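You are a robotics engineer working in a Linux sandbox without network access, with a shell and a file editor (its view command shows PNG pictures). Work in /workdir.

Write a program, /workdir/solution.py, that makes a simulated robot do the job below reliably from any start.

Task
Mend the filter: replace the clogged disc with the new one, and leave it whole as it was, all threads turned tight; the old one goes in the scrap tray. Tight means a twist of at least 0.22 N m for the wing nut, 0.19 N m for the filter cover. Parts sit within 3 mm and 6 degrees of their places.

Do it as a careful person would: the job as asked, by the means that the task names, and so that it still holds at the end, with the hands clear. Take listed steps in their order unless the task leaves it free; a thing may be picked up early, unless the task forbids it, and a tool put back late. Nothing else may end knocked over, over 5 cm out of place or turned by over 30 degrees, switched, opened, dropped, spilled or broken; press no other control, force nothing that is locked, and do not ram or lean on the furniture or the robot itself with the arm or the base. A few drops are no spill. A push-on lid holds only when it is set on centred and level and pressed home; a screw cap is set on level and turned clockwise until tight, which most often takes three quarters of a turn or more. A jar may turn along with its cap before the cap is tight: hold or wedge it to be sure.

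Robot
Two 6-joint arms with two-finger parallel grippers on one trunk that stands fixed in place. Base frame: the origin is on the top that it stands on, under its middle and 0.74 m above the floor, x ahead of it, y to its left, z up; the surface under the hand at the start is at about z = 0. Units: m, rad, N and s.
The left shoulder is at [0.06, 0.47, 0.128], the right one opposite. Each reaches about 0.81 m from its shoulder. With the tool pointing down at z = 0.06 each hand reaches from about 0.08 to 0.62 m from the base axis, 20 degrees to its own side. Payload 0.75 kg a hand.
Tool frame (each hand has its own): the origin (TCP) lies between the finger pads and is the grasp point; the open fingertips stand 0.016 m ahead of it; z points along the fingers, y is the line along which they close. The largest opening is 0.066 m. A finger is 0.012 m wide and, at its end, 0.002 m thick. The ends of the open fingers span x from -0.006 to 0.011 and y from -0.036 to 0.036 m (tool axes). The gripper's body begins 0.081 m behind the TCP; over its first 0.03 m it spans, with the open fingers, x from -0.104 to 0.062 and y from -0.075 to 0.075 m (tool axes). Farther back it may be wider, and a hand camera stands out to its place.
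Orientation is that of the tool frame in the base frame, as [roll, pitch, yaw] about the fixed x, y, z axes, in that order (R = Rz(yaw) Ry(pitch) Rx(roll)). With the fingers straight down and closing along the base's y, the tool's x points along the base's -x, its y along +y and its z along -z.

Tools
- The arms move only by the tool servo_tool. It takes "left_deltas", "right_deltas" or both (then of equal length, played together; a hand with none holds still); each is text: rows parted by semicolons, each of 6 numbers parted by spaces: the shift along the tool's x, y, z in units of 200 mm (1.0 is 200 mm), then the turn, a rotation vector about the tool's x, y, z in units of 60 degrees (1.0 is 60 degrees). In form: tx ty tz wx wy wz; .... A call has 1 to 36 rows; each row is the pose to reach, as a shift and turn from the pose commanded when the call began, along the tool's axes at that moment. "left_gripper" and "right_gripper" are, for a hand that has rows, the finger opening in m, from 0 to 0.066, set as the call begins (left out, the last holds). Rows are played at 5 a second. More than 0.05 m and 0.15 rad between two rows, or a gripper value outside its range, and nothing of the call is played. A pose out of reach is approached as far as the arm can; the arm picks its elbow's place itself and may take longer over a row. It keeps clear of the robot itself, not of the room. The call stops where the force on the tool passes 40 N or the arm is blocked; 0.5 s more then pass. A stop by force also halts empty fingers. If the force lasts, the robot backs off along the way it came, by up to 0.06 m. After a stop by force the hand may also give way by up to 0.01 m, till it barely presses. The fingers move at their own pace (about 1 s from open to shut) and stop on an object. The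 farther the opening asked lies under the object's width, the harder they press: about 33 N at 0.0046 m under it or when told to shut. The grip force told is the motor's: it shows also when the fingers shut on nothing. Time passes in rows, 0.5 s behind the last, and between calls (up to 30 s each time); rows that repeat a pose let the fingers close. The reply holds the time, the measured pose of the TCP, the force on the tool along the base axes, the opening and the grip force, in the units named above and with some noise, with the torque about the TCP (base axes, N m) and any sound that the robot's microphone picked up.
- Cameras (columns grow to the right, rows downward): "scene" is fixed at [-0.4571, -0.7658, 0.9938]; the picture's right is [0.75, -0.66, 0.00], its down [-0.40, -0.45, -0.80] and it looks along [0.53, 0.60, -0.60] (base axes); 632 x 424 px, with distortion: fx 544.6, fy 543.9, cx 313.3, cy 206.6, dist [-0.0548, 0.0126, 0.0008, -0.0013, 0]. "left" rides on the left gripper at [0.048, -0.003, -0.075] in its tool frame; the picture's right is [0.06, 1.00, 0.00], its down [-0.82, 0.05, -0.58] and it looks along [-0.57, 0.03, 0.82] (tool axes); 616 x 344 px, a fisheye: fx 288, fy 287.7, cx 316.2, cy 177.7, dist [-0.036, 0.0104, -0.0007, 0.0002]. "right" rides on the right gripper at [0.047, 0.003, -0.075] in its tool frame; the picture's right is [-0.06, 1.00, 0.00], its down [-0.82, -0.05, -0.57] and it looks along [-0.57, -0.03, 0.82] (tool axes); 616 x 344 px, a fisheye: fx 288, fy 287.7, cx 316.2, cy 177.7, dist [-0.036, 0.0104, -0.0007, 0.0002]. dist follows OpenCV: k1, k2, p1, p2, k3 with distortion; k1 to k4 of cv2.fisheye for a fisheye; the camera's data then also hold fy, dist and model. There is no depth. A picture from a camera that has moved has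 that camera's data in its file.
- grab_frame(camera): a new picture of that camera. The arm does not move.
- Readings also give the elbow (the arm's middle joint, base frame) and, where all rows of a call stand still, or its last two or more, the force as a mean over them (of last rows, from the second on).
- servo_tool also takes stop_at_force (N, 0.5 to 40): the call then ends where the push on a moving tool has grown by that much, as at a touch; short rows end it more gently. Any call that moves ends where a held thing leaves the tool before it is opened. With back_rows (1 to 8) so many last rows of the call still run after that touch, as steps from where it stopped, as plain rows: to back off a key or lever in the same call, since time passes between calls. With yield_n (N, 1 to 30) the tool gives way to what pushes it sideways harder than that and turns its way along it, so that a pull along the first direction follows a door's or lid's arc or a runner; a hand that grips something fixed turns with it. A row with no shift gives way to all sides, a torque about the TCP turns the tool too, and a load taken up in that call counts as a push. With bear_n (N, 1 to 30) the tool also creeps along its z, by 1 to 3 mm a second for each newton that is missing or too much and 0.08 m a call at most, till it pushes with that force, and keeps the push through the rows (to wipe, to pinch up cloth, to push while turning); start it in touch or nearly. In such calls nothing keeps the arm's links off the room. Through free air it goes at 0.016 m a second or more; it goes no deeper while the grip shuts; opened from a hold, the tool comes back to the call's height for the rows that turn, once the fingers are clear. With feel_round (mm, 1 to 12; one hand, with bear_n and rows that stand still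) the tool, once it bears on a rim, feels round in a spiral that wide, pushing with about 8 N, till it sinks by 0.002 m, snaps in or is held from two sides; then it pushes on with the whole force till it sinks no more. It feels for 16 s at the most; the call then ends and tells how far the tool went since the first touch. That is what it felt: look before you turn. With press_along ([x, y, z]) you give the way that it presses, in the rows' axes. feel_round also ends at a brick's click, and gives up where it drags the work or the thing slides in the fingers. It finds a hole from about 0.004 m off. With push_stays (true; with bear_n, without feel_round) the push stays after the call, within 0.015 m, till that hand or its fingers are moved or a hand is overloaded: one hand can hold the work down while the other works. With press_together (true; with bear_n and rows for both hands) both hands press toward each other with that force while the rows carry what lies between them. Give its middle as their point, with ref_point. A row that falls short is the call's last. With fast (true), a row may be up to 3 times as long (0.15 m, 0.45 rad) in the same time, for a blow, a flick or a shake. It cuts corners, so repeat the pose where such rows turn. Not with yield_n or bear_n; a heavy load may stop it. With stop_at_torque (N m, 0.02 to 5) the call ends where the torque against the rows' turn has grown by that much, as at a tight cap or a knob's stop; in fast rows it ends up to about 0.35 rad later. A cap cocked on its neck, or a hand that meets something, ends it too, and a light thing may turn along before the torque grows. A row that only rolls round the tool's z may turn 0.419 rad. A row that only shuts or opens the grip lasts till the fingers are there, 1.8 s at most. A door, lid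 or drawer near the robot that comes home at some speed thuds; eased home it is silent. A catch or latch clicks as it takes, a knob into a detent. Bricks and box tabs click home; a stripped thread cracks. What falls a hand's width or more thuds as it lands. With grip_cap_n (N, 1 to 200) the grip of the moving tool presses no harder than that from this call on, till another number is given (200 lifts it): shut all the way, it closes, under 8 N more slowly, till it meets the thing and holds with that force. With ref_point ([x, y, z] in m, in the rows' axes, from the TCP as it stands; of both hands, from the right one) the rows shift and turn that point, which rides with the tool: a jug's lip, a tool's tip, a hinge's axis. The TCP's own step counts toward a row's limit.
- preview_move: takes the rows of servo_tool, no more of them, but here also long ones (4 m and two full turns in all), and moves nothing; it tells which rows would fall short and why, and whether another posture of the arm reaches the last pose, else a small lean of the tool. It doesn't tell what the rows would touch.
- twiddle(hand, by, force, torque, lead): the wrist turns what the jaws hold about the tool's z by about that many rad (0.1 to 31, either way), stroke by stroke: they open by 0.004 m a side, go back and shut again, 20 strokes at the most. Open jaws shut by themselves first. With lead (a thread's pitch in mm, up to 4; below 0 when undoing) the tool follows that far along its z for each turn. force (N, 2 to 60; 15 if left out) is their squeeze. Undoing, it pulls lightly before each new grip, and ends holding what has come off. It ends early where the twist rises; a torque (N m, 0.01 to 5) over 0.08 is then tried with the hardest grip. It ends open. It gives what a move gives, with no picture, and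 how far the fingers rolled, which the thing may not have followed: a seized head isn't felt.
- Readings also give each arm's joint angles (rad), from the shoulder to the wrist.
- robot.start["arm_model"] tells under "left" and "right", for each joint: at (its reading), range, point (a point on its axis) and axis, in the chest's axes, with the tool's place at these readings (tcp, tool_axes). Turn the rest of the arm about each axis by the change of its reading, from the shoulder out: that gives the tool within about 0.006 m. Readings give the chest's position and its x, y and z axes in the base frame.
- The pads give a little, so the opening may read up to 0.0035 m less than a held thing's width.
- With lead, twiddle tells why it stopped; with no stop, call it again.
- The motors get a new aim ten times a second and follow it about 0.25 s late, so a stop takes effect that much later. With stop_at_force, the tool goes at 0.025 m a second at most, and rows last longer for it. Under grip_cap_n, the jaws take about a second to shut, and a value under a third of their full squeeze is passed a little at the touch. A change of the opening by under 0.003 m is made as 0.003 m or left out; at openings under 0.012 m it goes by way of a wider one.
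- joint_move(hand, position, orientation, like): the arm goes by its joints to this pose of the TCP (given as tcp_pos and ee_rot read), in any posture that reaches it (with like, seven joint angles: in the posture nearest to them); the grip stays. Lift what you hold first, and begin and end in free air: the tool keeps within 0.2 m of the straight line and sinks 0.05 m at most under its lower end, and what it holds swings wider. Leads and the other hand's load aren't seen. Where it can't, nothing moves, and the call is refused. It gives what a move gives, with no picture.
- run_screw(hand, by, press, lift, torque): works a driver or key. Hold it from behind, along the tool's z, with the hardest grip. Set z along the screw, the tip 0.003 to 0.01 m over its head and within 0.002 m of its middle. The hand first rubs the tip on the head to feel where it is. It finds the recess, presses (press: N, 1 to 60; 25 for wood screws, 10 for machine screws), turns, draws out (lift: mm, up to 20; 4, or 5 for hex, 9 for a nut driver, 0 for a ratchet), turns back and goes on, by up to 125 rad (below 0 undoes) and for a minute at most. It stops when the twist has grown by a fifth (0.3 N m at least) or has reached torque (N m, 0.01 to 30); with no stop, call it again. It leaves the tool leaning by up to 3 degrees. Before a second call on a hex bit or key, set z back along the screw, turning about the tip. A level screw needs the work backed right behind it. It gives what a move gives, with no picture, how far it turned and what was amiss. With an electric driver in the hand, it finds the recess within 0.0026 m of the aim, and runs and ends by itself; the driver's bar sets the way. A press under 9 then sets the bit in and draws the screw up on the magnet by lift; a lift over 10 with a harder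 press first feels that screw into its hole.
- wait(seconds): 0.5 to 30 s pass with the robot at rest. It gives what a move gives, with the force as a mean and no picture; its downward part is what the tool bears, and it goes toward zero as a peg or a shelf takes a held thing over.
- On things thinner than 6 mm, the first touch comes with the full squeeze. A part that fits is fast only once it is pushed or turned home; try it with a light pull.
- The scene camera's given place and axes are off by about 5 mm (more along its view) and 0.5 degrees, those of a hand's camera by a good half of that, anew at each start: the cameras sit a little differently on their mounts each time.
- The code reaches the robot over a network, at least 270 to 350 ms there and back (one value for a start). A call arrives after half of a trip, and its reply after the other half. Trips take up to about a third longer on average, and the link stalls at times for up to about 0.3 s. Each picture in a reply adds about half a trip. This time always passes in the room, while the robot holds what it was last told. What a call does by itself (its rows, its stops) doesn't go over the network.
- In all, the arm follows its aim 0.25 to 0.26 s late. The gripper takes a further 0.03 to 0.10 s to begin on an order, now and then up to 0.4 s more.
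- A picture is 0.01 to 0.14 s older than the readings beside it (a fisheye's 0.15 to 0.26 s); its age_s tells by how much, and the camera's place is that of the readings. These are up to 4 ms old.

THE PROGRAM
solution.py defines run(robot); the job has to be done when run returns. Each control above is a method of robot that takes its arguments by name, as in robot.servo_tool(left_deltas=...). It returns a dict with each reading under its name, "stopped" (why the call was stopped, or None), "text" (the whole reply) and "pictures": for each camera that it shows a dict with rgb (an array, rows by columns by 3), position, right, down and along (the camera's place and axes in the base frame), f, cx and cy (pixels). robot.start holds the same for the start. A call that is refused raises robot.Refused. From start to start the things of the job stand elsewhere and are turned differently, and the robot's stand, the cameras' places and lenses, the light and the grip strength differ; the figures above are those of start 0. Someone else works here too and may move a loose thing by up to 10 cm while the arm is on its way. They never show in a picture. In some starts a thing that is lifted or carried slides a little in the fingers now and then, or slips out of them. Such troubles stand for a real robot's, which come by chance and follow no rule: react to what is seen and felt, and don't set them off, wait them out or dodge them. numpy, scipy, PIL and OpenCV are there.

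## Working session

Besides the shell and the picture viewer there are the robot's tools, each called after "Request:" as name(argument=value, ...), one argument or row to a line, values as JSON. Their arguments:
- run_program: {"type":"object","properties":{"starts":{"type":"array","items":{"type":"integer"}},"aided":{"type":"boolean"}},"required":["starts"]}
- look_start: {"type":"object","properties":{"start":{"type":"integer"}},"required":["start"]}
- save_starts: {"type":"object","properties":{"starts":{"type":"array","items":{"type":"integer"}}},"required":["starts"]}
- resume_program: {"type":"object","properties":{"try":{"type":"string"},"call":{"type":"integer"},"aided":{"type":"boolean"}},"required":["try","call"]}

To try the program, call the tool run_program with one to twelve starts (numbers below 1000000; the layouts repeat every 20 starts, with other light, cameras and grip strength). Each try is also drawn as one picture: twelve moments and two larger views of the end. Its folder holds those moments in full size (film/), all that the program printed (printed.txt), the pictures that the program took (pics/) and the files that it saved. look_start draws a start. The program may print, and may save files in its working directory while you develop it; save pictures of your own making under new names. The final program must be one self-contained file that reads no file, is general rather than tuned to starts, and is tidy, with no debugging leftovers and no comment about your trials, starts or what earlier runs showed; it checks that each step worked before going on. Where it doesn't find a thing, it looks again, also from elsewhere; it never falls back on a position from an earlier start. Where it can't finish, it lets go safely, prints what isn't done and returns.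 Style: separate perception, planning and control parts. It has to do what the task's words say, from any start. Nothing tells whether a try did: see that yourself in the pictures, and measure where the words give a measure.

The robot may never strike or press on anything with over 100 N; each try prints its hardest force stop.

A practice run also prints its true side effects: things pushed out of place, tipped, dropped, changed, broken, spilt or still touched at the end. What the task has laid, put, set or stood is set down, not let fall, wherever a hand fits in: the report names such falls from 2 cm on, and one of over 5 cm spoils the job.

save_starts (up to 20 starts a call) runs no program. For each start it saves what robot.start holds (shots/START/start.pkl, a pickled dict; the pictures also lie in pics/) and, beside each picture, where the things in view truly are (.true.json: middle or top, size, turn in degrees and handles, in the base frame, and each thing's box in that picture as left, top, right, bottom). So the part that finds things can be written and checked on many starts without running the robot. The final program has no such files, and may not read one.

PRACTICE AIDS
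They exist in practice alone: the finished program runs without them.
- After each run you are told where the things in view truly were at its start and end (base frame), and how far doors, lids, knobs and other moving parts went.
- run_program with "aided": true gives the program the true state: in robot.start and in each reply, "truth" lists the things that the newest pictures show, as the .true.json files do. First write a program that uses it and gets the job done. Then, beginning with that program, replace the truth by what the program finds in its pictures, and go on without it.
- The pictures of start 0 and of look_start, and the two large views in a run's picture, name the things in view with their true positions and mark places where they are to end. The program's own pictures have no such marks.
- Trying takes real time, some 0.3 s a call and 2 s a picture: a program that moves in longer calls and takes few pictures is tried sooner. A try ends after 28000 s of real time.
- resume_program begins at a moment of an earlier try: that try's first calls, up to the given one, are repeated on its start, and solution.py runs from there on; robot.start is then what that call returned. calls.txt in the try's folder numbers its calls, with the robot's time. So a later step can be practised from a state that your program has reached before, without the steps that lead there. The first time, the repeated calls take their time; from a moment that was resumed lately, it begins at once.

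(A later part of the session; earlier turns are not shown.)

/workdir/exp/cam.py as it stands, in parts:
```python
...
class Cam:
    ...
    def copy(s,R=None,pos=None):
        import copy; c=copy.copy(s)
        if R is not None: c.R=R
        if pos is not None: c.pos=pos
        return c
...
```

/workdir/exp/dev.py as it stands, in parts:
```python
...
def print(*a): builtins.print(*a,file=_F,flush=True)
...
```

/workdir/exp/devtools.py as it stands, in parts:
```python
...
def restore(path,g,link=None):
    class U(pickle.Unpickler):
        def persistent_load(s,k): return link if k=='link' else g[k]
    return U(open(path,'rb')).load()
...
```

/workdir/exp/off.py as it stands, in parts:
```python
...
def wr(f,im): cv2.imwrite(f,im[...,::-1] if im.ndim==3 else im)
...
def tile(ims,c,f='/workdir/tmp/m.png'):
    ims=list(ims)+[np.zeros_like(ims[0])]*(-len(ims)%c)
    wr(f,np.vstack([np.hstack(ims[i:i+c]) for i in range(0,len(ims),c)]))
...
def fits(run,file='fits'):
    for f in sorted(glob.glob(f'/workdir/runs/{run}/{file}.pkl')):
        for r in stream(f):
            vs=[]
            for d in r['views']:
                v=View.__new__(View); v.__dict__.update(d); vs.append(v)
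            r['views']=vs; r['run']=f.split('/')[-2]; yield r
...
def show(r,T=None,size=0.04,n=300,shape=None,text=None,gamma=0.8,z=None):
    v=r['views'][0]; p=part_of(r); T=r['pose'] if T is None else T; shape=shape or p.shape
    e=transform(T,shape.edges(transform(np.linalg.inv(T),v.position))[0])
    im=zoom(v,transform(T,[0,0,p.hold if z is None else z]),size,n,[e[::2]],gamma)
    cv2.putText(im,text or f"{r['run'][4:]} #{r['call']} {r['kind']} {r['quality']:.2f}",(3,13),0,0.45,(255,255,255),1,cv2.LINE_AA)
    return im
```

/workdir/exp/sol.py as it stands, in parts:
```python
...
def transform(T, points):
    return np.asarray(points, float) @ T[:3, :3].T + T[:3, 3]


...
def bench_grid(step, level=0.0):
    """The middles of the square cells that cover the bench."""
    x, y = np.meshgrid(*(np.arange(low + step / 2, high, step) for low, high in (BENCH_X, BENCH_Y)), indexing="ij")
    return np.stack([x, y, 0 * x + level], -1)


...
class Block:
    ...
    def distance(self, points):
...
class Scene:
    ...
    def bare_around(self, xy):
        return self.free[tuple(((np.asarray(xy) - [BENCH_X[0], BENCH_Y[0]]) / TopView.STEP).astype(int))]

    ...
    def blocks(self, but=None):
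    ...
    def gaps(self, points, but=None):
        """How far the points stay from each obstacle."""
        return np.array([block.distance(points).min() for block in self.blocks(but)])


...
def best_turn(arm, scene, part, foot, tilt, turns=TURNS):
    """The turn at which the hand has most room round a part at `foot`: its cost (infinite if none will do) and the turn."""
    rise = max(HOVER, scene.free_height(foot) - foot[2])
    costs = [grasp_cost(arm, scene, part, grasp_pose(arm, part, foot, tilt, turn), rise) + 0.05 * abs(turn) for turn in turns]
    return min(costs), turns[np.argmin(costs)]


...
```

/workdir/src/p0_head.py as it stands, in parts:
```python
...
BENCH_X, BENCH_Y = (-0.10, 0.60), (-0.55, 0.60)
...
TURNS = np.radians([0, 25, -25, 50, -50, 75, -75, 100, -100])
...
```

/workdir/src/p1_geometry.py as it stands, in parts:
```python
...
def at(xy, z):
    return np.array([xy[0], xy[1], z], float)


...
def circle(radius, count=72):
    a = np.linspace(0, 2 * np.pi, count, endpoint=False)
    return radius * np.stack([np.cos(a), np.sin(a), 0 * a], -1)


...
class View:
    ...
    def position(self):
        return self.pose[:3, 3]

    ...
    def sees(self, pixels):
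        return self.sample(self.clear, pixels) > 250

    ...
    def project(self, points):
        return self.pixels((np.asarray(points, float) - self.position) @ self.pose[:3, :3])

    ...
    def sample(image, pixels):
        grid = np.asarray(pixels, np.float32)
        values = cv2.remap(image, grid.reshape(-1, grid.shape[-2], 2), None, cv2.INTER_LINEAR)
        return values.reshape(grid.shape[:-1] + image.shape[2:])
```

```bash
cd /workdir/runs; for s in 1 8 9; do n=$(grep -n "TROUBLE" 016_start$s/trace.txt | head -1| cut -d: -f1); echo "== $s"; sed -n "$((n-22)),+42p" 016_start$s/trace.txt | sed 's/np.float64//g' | cut -c1-240; done
```

```text
== 1
  #426 servo l n=2  t=869.0 p=[219.6 211.6  24.7] F=[-2.0, 3.2, 1.0] Mz=-0.02 w=0.0659 q6=-0.003
  #427 servo l n=2  t=870.3 p=[216.7 218.2  21.3] F=[0.8, -1.8, 2.4] Mz=0.05 w=0.0659 q6=-0.009
  #428 servo l n=2  t=871.5 p=[219.1 215.   22.2] F=[-3.7, 4.0, 1.6] Mz=-0.01 w=0.0659 q6=-0.009
  #429 servo l n=1 {'left_gripper': 0.0} t=873.5 p=[220.1 214.4  22.4] F=[-4.3, 5.5, 1.1] Mz=-0.09 w=0.0408 q6=-0.009
seized wing nut 0.0408 [ 0.8  0.3 -1.2 -0.4 -0.6 -0.1]
  #430 servo l n=3  t=875.0 p=[220.  213.9  53.6] F=[0.3, 0.3, -5.8] Mz=-0.05 w=0.0408 q6=-0.014
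  #431 servo l n=24  t=880.9 p=[239.8  50.5 202.7] F=[6.0, -13.7, 3.7] Mz=-0.02 w=0.0408 q6=1.571
  #433 pic left
held wing nut [-0.4  0.8  3.6  0.   0.9 -0.1] [(0.93), (0.91), (0.88)]
      truth wing nut [237.  50. 191.] yaw -67.0 tilt 1 fit-truth [ 2.1 -1.1 -4.3]
  #434 servo l n=2  t=884.3 p=[240.7  48.5 196.2] F=[-0.2, 2.5, 1.9] Mz=-0.01 w=0.0408 q6=1.576
  #435 servo l n=2  t=885.5 p=[240.1  51.6 196.6] F=[3.8, -5.3, -1.8] Mz=-0.01 w=0.0408 q6=1.578
  #436 servo l n=2  t=886.8 p=[240.9  49.4 199.1] F=[0.3, -0.4, -5.5] Mz=-0.01 w=0.0408 q6=1.578
  #437 servo l n=3  t=888.3 p=[241.1  49.1 183.9] F=[4.9, -11.8, 3.8] Mz=-0.01 w=0.0408 q6=1.578
lower [240.4  48.1 154.5] [ 0.3 -0.8  3.6]
  #438 servo l n=33 {'stop_at_torque': 0.15} t=895.9 p=[241.   50.9 183.8] F=[4.1, -9.0, 3.2] Mz=0.02 w=0.0408 q6=-1.567
stroke -180 [240.4  48.1 155.4] 0.02 0.0408
  #439 servo l n=1 {'left_gripper': 0.059} t=897.6 p=[241.   50.3 184. ] F=[3.5, -6.8, 4.2] Mz=0.03 w=0.0589 q6=-1.567 heard: thud
  #440 servo l n=10  t=900.5 p=[240.8  50.8 183.8] F=[1.7, -4.4, -1.3] Mz=-0.01 w=0.0589 q6=1.564
  #441 servo l n=2  t=901.8 p=[242.7  50.1 180.7] F=[0.2, -1.6, 4.5] Mz=0.01 w=0.0589 q6=1.564
  #442 servo l n=1 {'left_gripper': 0.0} t=903.6 p=[242.5  49.9 178.8] F=[-1.4, 3.0, 0.6] Mz=0.03 w=0.0 q6=1.564
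seized wing nut 0.0 [ 0.4 -1.3 -0.1 -0.3 -0.   0.1]
TROUBLE the fingers did not shut on the wing nut
  #443 servo l n=1 {'left_gripper': 0.066} t=905.5 p=[244.   50.6 178.7] F=[-1.7, 4.1, -0.8] Mz=0.03 w=0.0659 q6=1.566
  #444 servo l n=3  t=907.0 p=[244.6  49.  218.8] F=[-5.5, 11.8, -6.5] Mz=-0.01 w=0.0659 q6=1.566
  #445 servo l n=32  t=914.4 p=[250.7  58.7 271. ] F=[2.2, -5.1, 0.7] Mz=-0.02 w=0.0659 q6=-1.216
  #447 pic left
  #448 servo l n=15  t=920.2 p=[237.9  60.8 269.3] F=[6.5, -14.8, 6.7] Mz=-0.05 w=0.0659 q6=-0.012
  #450 pic left
  #451 servo l n=15  t=926.1 p=[232.   50.8 270. ] F=[-1.9, 6.3, -3.3] Mz=-0.02 w=0.0659 q6=1.223
  #453 pic left
fit wing nut [240.1  49.8 148. ] [-0.4  5.1 -4.4] 177 0.48
      truth wing nut [-96.  85.  10.] yaw -142.0 tilt 0 fit-truth [335.7 -30.1 143.4]
fit wing nut [240.1  49.8 156. ] [-1.7  3.7  8.3] -116 0.29
      truth wing nut [-96.  85.  10.] yaw -142.0 tilt 0 fit-truth [334.5 -31.5 164.1]
fit wing nut [ 461. -159.    0.] [ 4.4 -3.3  0.1] 141 0.38
      truth wing nut [-96.  85.  10.] yaw -142.0 tilt 0 fit-truth [ 561.4 -247.3   -0.1]
fit wing nut [449. -59.   0.] [ 3.9 -4.2  0. ] 96 0.33
      truth wing nut [-96.  85.  10.] yaw -142.0 tilt 0 fit-truth [ 548.9 -148.2   -0.1]
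fit wing nut [ 501. -187.    0.] [-1.4  2.8  0. ] 133 0.42
      truth wing nut [-96.  85.  10.] yaw -142.0 tilt 0 fit-truth [ 595.6 -269.2   -0.1]
fit wing nut [431.  69.   0.] [ 6.  -2.8  0. ] 94 0.32
      truth wing nut [-96.  85.  10.] yaw -142.0 tilt 0 fit-truth [533.  -18.8  -0.1]
== 8
  #377 servo l n=2  t=766.9 p=[190.9  13.4 196.1] F=[-2.5, 9.4, -2.2] Mz=0.01 w=0.0436 q6=0.072
  #378 servo l n=2  t=768.1 p=[190.4  13.8 196.2] F=[-2.1, 10.5, -5.4] Mz=0.08 w=0.0436 q6=0.072
  #379 servo l n=4  t=769.8 p=[190.6  12.5 174.6] F=[1.6, -0.9, 3.6] Mz=-0.02 w=0.0436 q6=0.07
lower [197.7   2.6 150.8] [ 0.5 -0.8  0.1]
  #380 servo l n=3  t=771.3 p=[192.   11.7 161.1] F=[2.9, -3.4, 4.3] Mz=-0.04 w=0.0436 q6=0.07
lower [197.7   2.6 135.7] [ 1.6 -1.9  1.8]
  #381 servo l n=3  t=772.7 p=[192.2  11.7 145.4] F=[2.4, -4.8, 4.8] Mz=0.0 w=0.0436 q6=0.072
lower [197.7   2.6 120.5] [ 1.5 -1.8  1.2]
  #382 servo l n=1 {'left_gripper': 0.066} t=774.1 p=[190.5  12.3 143.5] F=[0.1, 1.0, 2.6] Mz=0.01 w=0.0655 q6=0.073
  #383 servo l n=3  t=775.6 p=[189.6  11.7 184.5] F=[1.2, -1.0, -5.6] Mz=0.02 w=0.0655 q6=0.072
  #385 pic left
fit blue disc [197.7   2.6 122. ] [ 1.3 -0.5 -0.1] 0 0.97
      truth blue disc [190.   1. 129.] yaw -90.0 tilt 0 fit-truth [ 9.   1.1 -0.1]
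STEP put_on pressure ring call 385 real 1174 MB 290
plan pressure ring 0.43 left [20.1 25.   0. ]
  #386 servo l n=16  t=783.0 p=[240.4 174.6  60.3] F=[-0.1, -0.2, 4.8] Mz=0.07 w=0.0655 q6=0.815
  #388 pic left
fit pressure ring [248.6 165.5   0. ] [ 0.4 -0.2 -0.1] 130 0.99
      truth pressure ring [240. 164.   6.] yaw -49.0 tilt 0 fit-truth [ 9.   1.3 -0.3]
  #389 servo l n=5  t=786.8 p=[243.  176.6  20.1] F=[-0.4, -1.6, 4.6] Mz=0.05 w=0.0655 q6=0.909
  #390 servo l n=1 {'left_gripper': 0.0} t=788.6 p=[243.3 176.5  19.8] F=[-0.2, 0.5, 2.7] Mz=-0.05 w=0.0 q6=0.916
seized pressure ring 0.0 [-0.2  0.5 -0.9  0.   0.1  0.1]
TROUBLE the fingers did not shut on the pressure ring
  #391 servo l n=1 {'left_gripper': 0.066} t=790.4 p=[242.9 176.7  19.6] F=[-1.5, 2.2, 1.5] Mz=-0.07 w=0.066 q6=0.916
  #392 servo l n=3  t=792.0 p=[241.7 176.3  59.4] F=[1.8, -1.5, -5.5] Mz=-0.01 w=0.066 q6=0.84
  #393 servo l n=28  t=798.6 p=[274.4 214.4 272.1] F=[-6.2, 5.9, -5.5] Mz=0.03 w=0.066 q6=-1.274
  #395 pic left
  #396 servo l n=15  t=804.2 p=[206.1 219.  272.1] F=[5.7, -7.2, 5.5] Mz=-0.06 w=0.066 q6=0.068
  #398 pic left
  #399 servo l n=15  t=809.8 p=[181.4 158.2 272.4] F=[-2.7, 7.6, -6.1] Mz=0.03 w=0.066 q6=1.442
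  #401 pic left
fit pressure ring [198.2   1.5 136. ] [ -0.2   1.1 -11.7] 90 0.81
      truth pressure ring [284. 121.   6.] yaw -48.0 tilt 0 fit-truth [ -86.  -118.4  124.2]
fit pressure ring [289. 123.   0.] [ 2.4  0.8 -0.1] 0 0.82
      truth pressure ring [284. 121.   6.] yaw -48.0 tilt 0 fit-truth [ 7.4  2.8 -0.3]
fit pressure ring [ 311. -349.    0.] [-0.6  4.9 -0. ] 0 0.61
      truth pressure ring [284. 121.   6.] yaw -48.0 tilt 0 fit-truth [  26.4 -465.1   -0.2]
fit pressure ring [ 239. -235.    4.] [-4.1 -0.1  0.2] 0 0.42
      truth pressure ring [284. 121.   6.] yaw -48.0 tilt 0 fit-truth [ -49.1 -356.1    4. ]
fit pressure ring [ 313. -229.    4.] [-6.8 -5.2  0.1] 0 0.54
      truth pressure ring [284. 121.   6.] yaw -48.0 tilt 0 fit-truth [  22.2 -355.2    3.9]
fit pressure ring [ 589. -463.    0.] [ 3.6  4.9 -0. ] 0 0.28
      truth pressure ring [284. 121.   6.] yaw -48.0 tilt 0 fit-truth [ 308.6 -579.1   -0.2]
== 9
seized wing nut 0.041 [ 1.3 -0.3 -1.5 -0.   0.1  0.7]
  #488 servo l n=33 {'stop_at_torque': 0.1} t=1035.9 p=[236.3  49.5 169.9] F=[-1.9, 5.3, 1.1] Mz=-0.39 w=0.041 q6=1.038 stopped in row 7 (left hand): the torque grew by the amount asked; the commanded pose is now the measured one
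stroke -29 [241.1  54.2 148.4] -0.39 0.041
  #490 servo l n=3  t=1039.3 p=[236.2  49.4 170. ] F=[-1.2, 3.0, -0.4] Mz=0.44 w=0.041 q6=1.042
tighten 0.44 -0.2
  #491 servo l n=1  t=1040.4 p=[236.2  49.4 170. ] F=[-0.4, 4.1, 0.4] Mz=-0.4 w=0.041 q6=1.042
  #492 servo l n=1 {'left_gripper': 0.059} t=1041.8 p=[236.2  49.4 170. ] F=[-0.4, 1.0, 0.2] Mz=0.03 w=0.059 q6=1.066
  #493 servo l n=1 {'left_gripper': 0.066} t=1043.1 p=[236.2  49.4 170. ] F=[-3.5, 6.6, -3.9] Mz=0.05 w=0.0659 q6=1.066
  #494 servo l n=3  t=1044.6 p=[236.6  49.6 212.6] F=[-2.5, 6.3, -4.9] Mz=0.0 w=0.0659 q6=1.075
  #496 pic left
fit wing nut [241.1  54.2 148. ] [0.2 0.1 0. ] 88 0.94
      truth wing nut [240.  50. 158.] yaw -93.0 tilt 0 fit-truth [ 1.3  4.3 -0.1]
STEP put_on_cover filter cover call 496 real 1554 MB 285
  #497 joint l n=1  t=1048.3 p=[236.8  49.8 213.4] F=[1.6, -4.4, 2.3] Mz=-0.04 w=0.0659 q6=1.079
  #498 servo l n=16  t=1052.7 p=[243.4 338.7 192.9] F=[-0.1, -1.8, 4.3] Mz=-0.01 w=0.0659 q6=-0.051
  #500 pic left
fit filter cover [251.9 344.8   0. ] [ 0.  -0.2  0.2] -126 0.98
      truth filter cover [252. 341.  74.] yaw 55.0 tilt 0 fit-truth [-0.   3.6  0.2]
  #501 servo l n=5  t=1056.6 p=[244.  338.4 154.2] F=[-1.1, -1.1, 4.2] Mz=-0.03 w=0.0659 q6=-0.038
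  #502 servo l n=1 {'left_gripper': 0.0} t=1058.6 p=[244.2 338.3 153.7] F=[-1.5, 1.1, 3.8] Mz=-0.01 w=0.0382 q6=-0.037
seized filter cover 0.0382 [-0.1 -0.5  1.  -0.1  0.1  0.3]
  #503 servo l n=4  t=1060.7 p=[244.4 337.3 186. ] F=[0.4, -0.1, 0.2] Mz=0.0 w=0.0 q6=-0.033 stopped in row 4 (left hand): the held thing left the tool; the commanded pose is now the measured one
TROUBLE the filter cover slipped out of the fingers
  #505 servo l n=1 {'left_gripper': 0.066} t=1064.5 p=[244.4 337.3 186. ] F=[0.7, -0.4, 0.0] Mz=-0.01 w=0.0659 q6=-0.033
  #506 servo l n=3  t=1066.0 p=[246.4 334.9 231. ] F=[-1.4, 0.9, -5.5] Mz=0.01 w=0.0659 q6=-0.031
  #507 joint l n=1  t=1067.2 p=[246.4 334.9 231. ] F=[0.1, 1.2, -1.2] Mz=-0.04 w=0.0659 q6=-0.021
  #508 servo l n=17  t=1071.6 p=[264.1 389.6 270.5] F=[-5.1, -0.2, -5.7] Mz=0.06 w=0.0659 q6=-1.496
  #510 pic left
  #511 servo l n=15  t=1077.5 p=[198.1 364.8 270.2] F=[3.4, -1.3, 4.3] Mz=0.0 w=0.0659 q6=-0.037
  #513 pic left
  #514 servo l n=15  t=1083.5 p=[196.8 301.1 269.5] F=[-3.1, 5.0, -4.8] Mz=-0.08 w=0.0659 q6=1.41
  #516 pic left
fit filter cover [241.7  53.2  50. ] [ 3.5  7.8 -3.1] 90 0.2
      truth filter cover [250. 339.  74.] yaw 55.0 tilt 0 fit-truth [  -4.8 -278.    46.9]
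fit filter cover [241.7  53.2  59. ] [ 0.  0. -0.] 90 0.0
      truth filter cover [250. 339.  74.] yaw 55.0 tilt 0 fit-truth [  -8.3 -285.8   59. ]
fit filter cover [247. 349.   0.] [ 2.7 -5.8  0.2] 0 0.98
      truth filter cover [250. 339.  74.] yaw 55.0 tilt 0 fit-truth [-0.3  4.2  0.2]
fit filter cover [39. 63.  0.] [-0.5  2.7 -0.1] 0 0.49
      truth filter cover [250. 339.  74.] yaw 55.0 tilt 0 fit-truth [-211.5 -273.3   -0.1]
fit filter cover [-55. -57.   0.] [-0.9  7.1 -0.1] 0 0.35
      truth filter cover [250. 339.  74.] yaw 55.0 tilt 0 fit-truth [-305.9 -388.9   -0.1]
fit filter cover [ 71. 159.   0.] [-6.9 -9.1  0.1] 0 0.43
```

View /workdir/runs/016_start7/film.png

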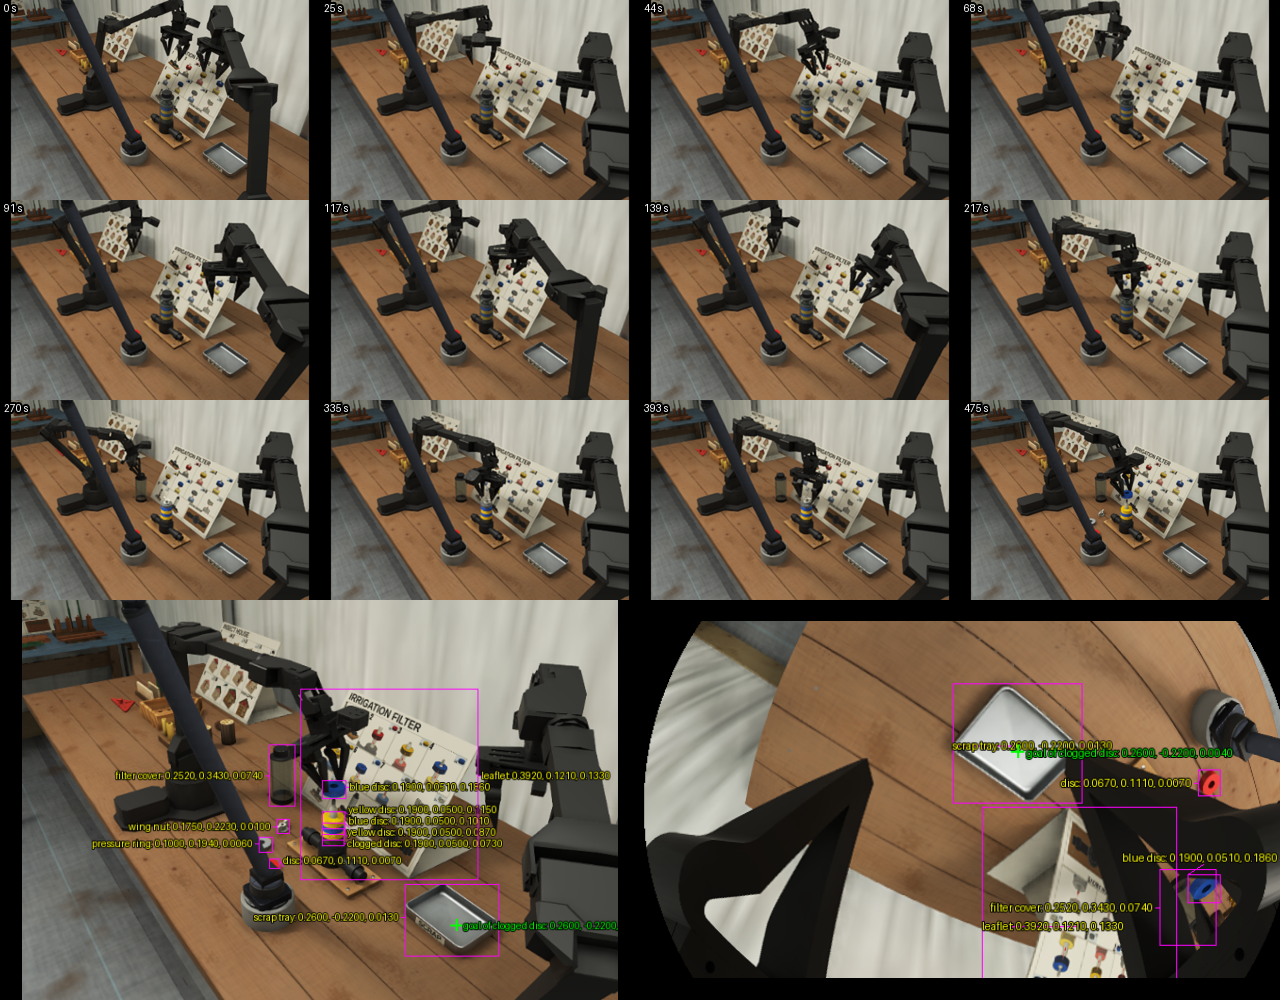

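```bash
cd /workdir/exp; ls ../runs/016_start7/state; grep "leaflet\|^tray" ../runs/016_start7/trace.txt; cat > v5.py <<'E'
from off import *
import devtools,sol
f=sorted(glob.glob('/workdir/runs/016_start7/state/*.pkl'),key=lambda f:int(f.split('/')[-1][:-4]))[-1]
job,name,args=devtools.restore(f,vars(sol)); sc=job.scene
V=next(fits('016_start7','views'))['views']
g=bench_grid(0.002); tot=0; acc=0
for v in V:
    px=v.project(g); w=v.sees(px)*(v.position[2]/np.linalg.norm(g-v.position,axis=-1))**6; tot=tot+w; acc=acc+w[...,None]*v.sample(v.rgb,px)
im=(acc/(tot[...,None]+1e-9)).astype(np.uint8)
im2=im.copy(); im2[sc.free<0.028]//=3
d=np.min([b.distance(g) for b in sc.blocks()],0); im3=im.copy(); im3[d<0.002]=(255,0,0)
arm=job.left.arm; part=job.discs[-1]
im3=cv2.resize(im3,None,fx=2,fy=2)
for x in np.arange(-0.05,0.42,0.015):
  for y in np.arange(-0.06,0.45,0.015):
    foot=at([x,y],0)
    if sc.bare_around([x,y])>0.028 and sc.gaps(foot[None],but=part).min()>0.028:
        c=best_turn(arm,sc,part,foot,0.35,TURNS[:5])[0]
        cv2.circle(im3,(int((y-BENCH_Y[0])*1000),int((x-BENCH_X[0])*1000)),3,(0,255,0) if c<0.1 else (255,255,0) if c<0.5 else (0,0,255) if c<9 else (0,0,0),-1)
wr('/workdir/tmp/m.png',np.vstack([np.hstack([im[::-1,::-1],im2[::-1,::-1]]),im3[::-1,::-1]]))
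E
python v5.py
```

```text
0.pkl
114.pkl
184.pkl
199.pkl
202.pkl
210.pkl
71.pkl
tray 0.9960369 [array([ 263., -219.,   20.])]
leaflet (array([ 0.3, -0.1], dtype=float32), array([0.3, 0.3], dtype=float32)) -2.4775958
```

View /workdir/tmp/m.png

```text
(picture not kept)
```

```bash
cd /workdir/exp; cat > v6.py <<'E'
from off import *
import sol
R=[r for r in fits('01[456]_start*') if 'nut' in r['name'] and r['truth']]
pickle.dump([{**r,'views':[{k:x for k,x in v.__dict__.items() if k not in('tints','clear')} for v in r['views']]} for r in R],open('/workdir/tmp/nuts.pkl','wb'))
ims=[]
for r in R:
    t=[t for t in r['truth'] if t['name']=='wing nut']
    if not t or r['kind']!='held': continue
    t=t[0]; c=lambda T:(transform(T,[0,0,0.01])-t['centre'])*1000
    print(r['run'],r['call'],'q %.2f'%r['quality'],'guess',c(r['guess']),'fit',c(r['pose']),'tilt',t['tilt'],'z',t['centre'][2])
    ims.append(show(r,size=0.03,n=250))
tile(ims[-20:],5)
E
python v6.py; cd ../runs; for s in 016_start*; do echo $s $(sed -n '/STEP put_on_nut/,/^stroke/p' $s/trace.txt | grep "^lower" | sed 's/lower \[[^]]*\]//'); done
```

```text
014_start0 245 q 0.78 guess [-5.37 -0.32  2.69] fit [-4.43 -0.9  -0.94] tilt 0 z 0.04
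014_start10 243 q 0.95 guess [-2.77 -1.41  1.08] fit [-2.17 -1.42 -0.48] tilt 0 z 0.039
014_start4 258 q 0.91 guess [-3.78  0.4   1.09] fit [-3.39  0.89 -0.62] tilt 0 z 0.038
014_start4 522 q 0.91 guess [-3.08  0.39 -0.4 ] fit [-2.05  1.18 -1.35] tilt 1 z 0.192
015_start0 186 q 0.95 guess [-5.91 -0.16  1.62] fit [-4.57 -1.1  -1.75] tilt 1 z 0.039
015_start1 203 q 0.97 guess [ 1.97 -1.47  1.25] fit [ 2.63 -1.81 -3.6 ] tilt 1 z 0.04
015_start10 230 q 0.99 guess [-2.88 -1.65  1.17] fit [-2.52 -1.25 -0.81] tilt 0 z 0.039
015_start2 203 q 0.98 guess [3.86 1.56 0.36] fit [ 4.66  1.56 -1.58] tilt 0 z 0.04
015_start3 237 q 0.92 guess [ 0.3  -0.67  1.21] fit [ 1.6  -1.37 -2.85] tilt 0 z 0.04
015_start3 481 q 0.93 guess [-1.69  0.04 -1.16] fit [-1.23  0.94 -1.88] tilt 0 z 0.191
015_start4 192 q 0.95 guess [-3.83 -0.64  1.  ] fit [-3.29  0.31 -2.01] tilt 0 z 0.041
015_start5 191 q 0.97 guess [ 4.97 -0.31  0.88] fit [ 6.12 -1.54 -1.4 ] tilt 0 z 0.04
015_start6 188 q 0.96 guess [-1.6   1.17  1.03] fit [-0.68  1.14 -2.18] tilt 1 z 0.04
016_start1 192 q 0.96 guess [ 2.28 -1.59  0.11] fit [ 2.81 -1.5  -3.  ] tilt 1 z 0.039
016_start1 433 q 0.93 guess [ 1.89 -2.02 -0.6 ] fit [ 2.08 -1.09 -4.16] tilt 1 z 0.191
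016_start10 183 q 0.99 guess [-3.99 -0.84  1.03] fit [-3.33 -0.52 -0.97] tilt 1 z 0.04
016_start10 438 q 0.93 guess [-2.53 -1.89 -1.36] fit [-1.52 -0.68 -2.45] tilt 0 z 0.19
016_start11 189 q 0.95 guess [ 6.47 -2.1   0.45] fit [ 7.38 -2.59 -1.79] tilt 1 z 0.036
016_start11 450 q 0.96 guess [ 5.51 -1.68  0.06] fit [ 5.16 -0.96 -1.45] tilt 1 z 0.19
016_start12 189 q 0.88 guess [-3.47  0.57  0.67] fit [-2.59 -0.58 -2.8 ] tilt 1 z 0.041
016_start12 444 q 0.91 guess [-2.58  1.31 -0.38] fit [-2.03  1.84 -3.02] tilt 0 z 0.19
016_start2 182 q 1.00 guess [3.43 2.56 4.64] fit [4.34 2.6  0.79] tilt 0 z 0.036
016_start2 433 q 0.99 guess [4.36 4.32 0.64] fit [4.03 5.08 0.03] tilt 0 z 0.187
016_start3 189 q 0.95 guess [-0.09 -1.32  0.97] fit [ 0.88 -1.47 -2.42] tilt 1 z 0.042
016_start3 430 q 0.97 guess [-2.   -0.7  -1.87] fit [-1.62  0.2  -1.84] tilt 0 z 0.191
016_start5 187 q 0.95 guess [ 4.64 -1.11  1.47] fit [ 6.12 -2.22 -1.82] tilt 0 z 0.04
016_start5 431 q 0.98 guess [ 3.61  0.48 -0.13] fit [ 2.83  0.72 -1.34] tilt 0 z 0.191
016_start7 179 q 0.98 guess [ 0.22 -0.59  0.59] fit [ 0.53  0.11 -1.77] tilt 2 z 0.039
016_start8 176 q 0.98 guess [ 7.29  0.28 -0.09] fit [ 8.32 -0.2  -2.71] tilt 1 z 0.04
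016_start8 430 q 0.91 guess [ 7.12  2.14 -1.3 ] fit [7.44 2.93 0.34] tilt 1 z 0.19
016_start9 185 q 0.97 guess [1.47 2.51 0.13] fit [ 1.75  2.57 -1.15] tilt 0 z 0.04
016_start9 421 q 0.97 guess [ 2.28  4.04 -0.08] fit [ 2.1   4.45 -1.34] tilt 0 z 0.189
016_start1 [ 0.3 -0.8 3.6]
016_start10 [-0.5 -0.1 5.2] [-0.2 0.1 4.7]
016_start11 [-1. -0.9 6.6] [ 0.5 -0.4 6.4] [-0.4 0.1 6.4] [0.3 0.6 6.2] [-0.7 -0.7 6.2] [-0.9 -0.3 1.7]
016_start12 [ 0. -0.2 4.6]
016_start2 [0.5 0.2 1.5]
016_start3 [0.8 0.4 0. ]
016_start5 [ 0.6 0.4 -0.8]
016_start7
016_start8 [0.3 0.3 2.5]
016_start9 [ 0.9 0.2 -0.8]
```

View /workdir/tmp/m.png

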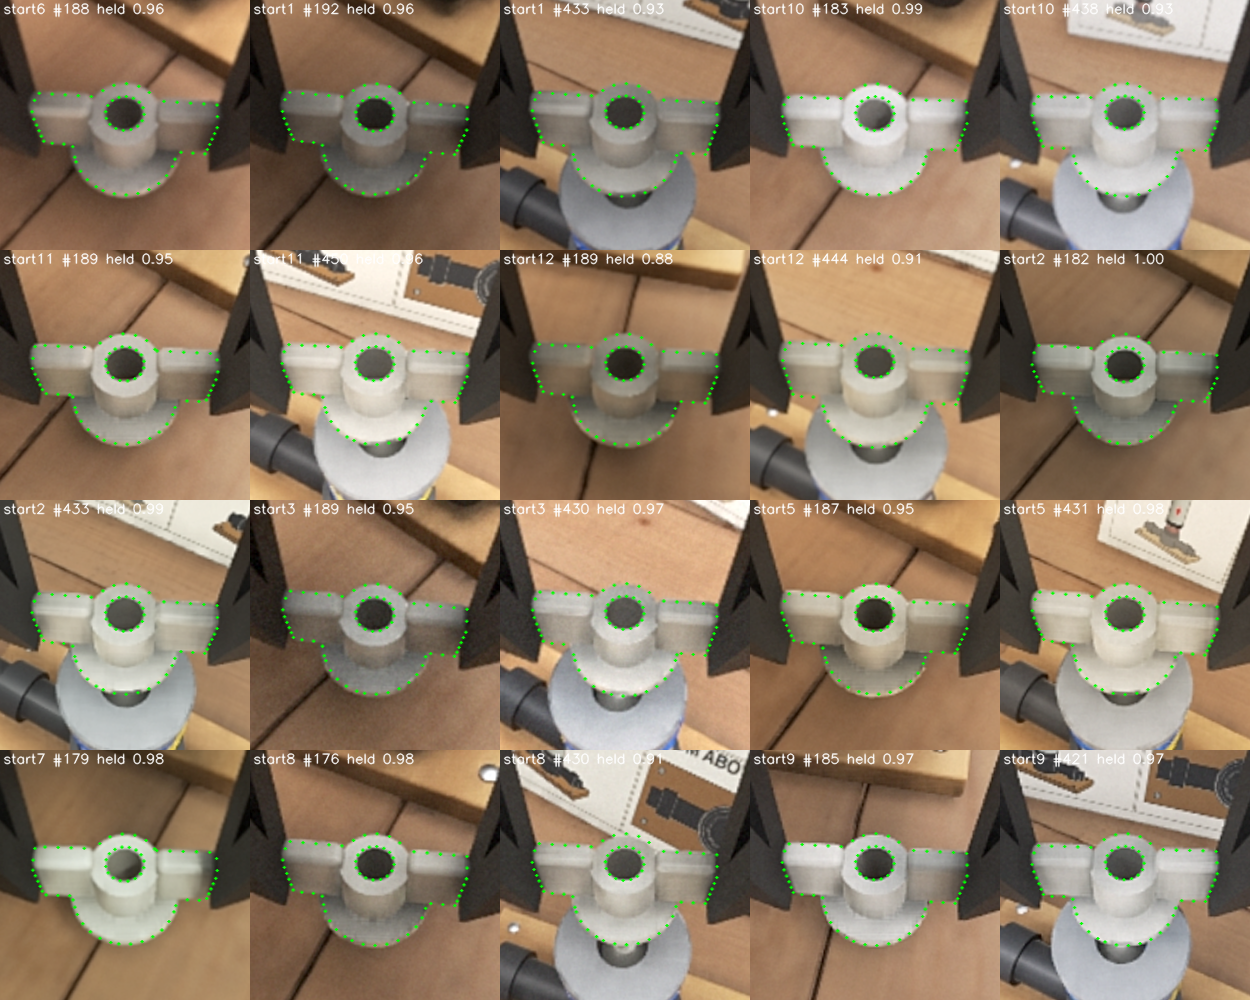

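```bash
cd /workdir; ls; ls src exp; cat build.sh src/build.sh 2>/dev/null; wc -l src/*
```

```text
exp
pics
runs
shots
solution.py
src
start0
tmp
exp:
__pycache__
ba.py
cam.py
dev.py
dev2.py
devtools.py
e1.py
fitm.py
kin.py
lag.py
lag2.py
mont.py
off.py
sol.py
t.py
t2.py
t_cal.py
tips.py
v1.py
v2.py
v3.py
v4.py
v5.py
v6.py

src:
build.sh
p0_head.py
p1_geometry.py
p1z_colours.py
p2_calibration.py
p2z_things.py
p3_shapes.py
p4_scene.py
p5_plan.py
p6_arm.py
p7_hand.py
p8_job.py
#!/bin/bash
cd /workdir/src && cat p[0-9]*.py > /workdir/exp/sol.py
if [ "$1" = dev ]; then cp /workdir/exp/sol.py /workdir/solution.py; fi
    3 src/build.sh
   25 src/p0_head.py
  207 src/p1_geometry.py
   64 src/p1z_colours.py
  184 src/p2_calibration.py
   81 src/p2z_things.py
  143 src/p3_shapes.py
  131 src/p4_scene.py
  192 src/p5_plan.py
  242 src/p6_arm.py
  267 src/p7_hand.py
  263 src/p8_job.py
 1802 total
```

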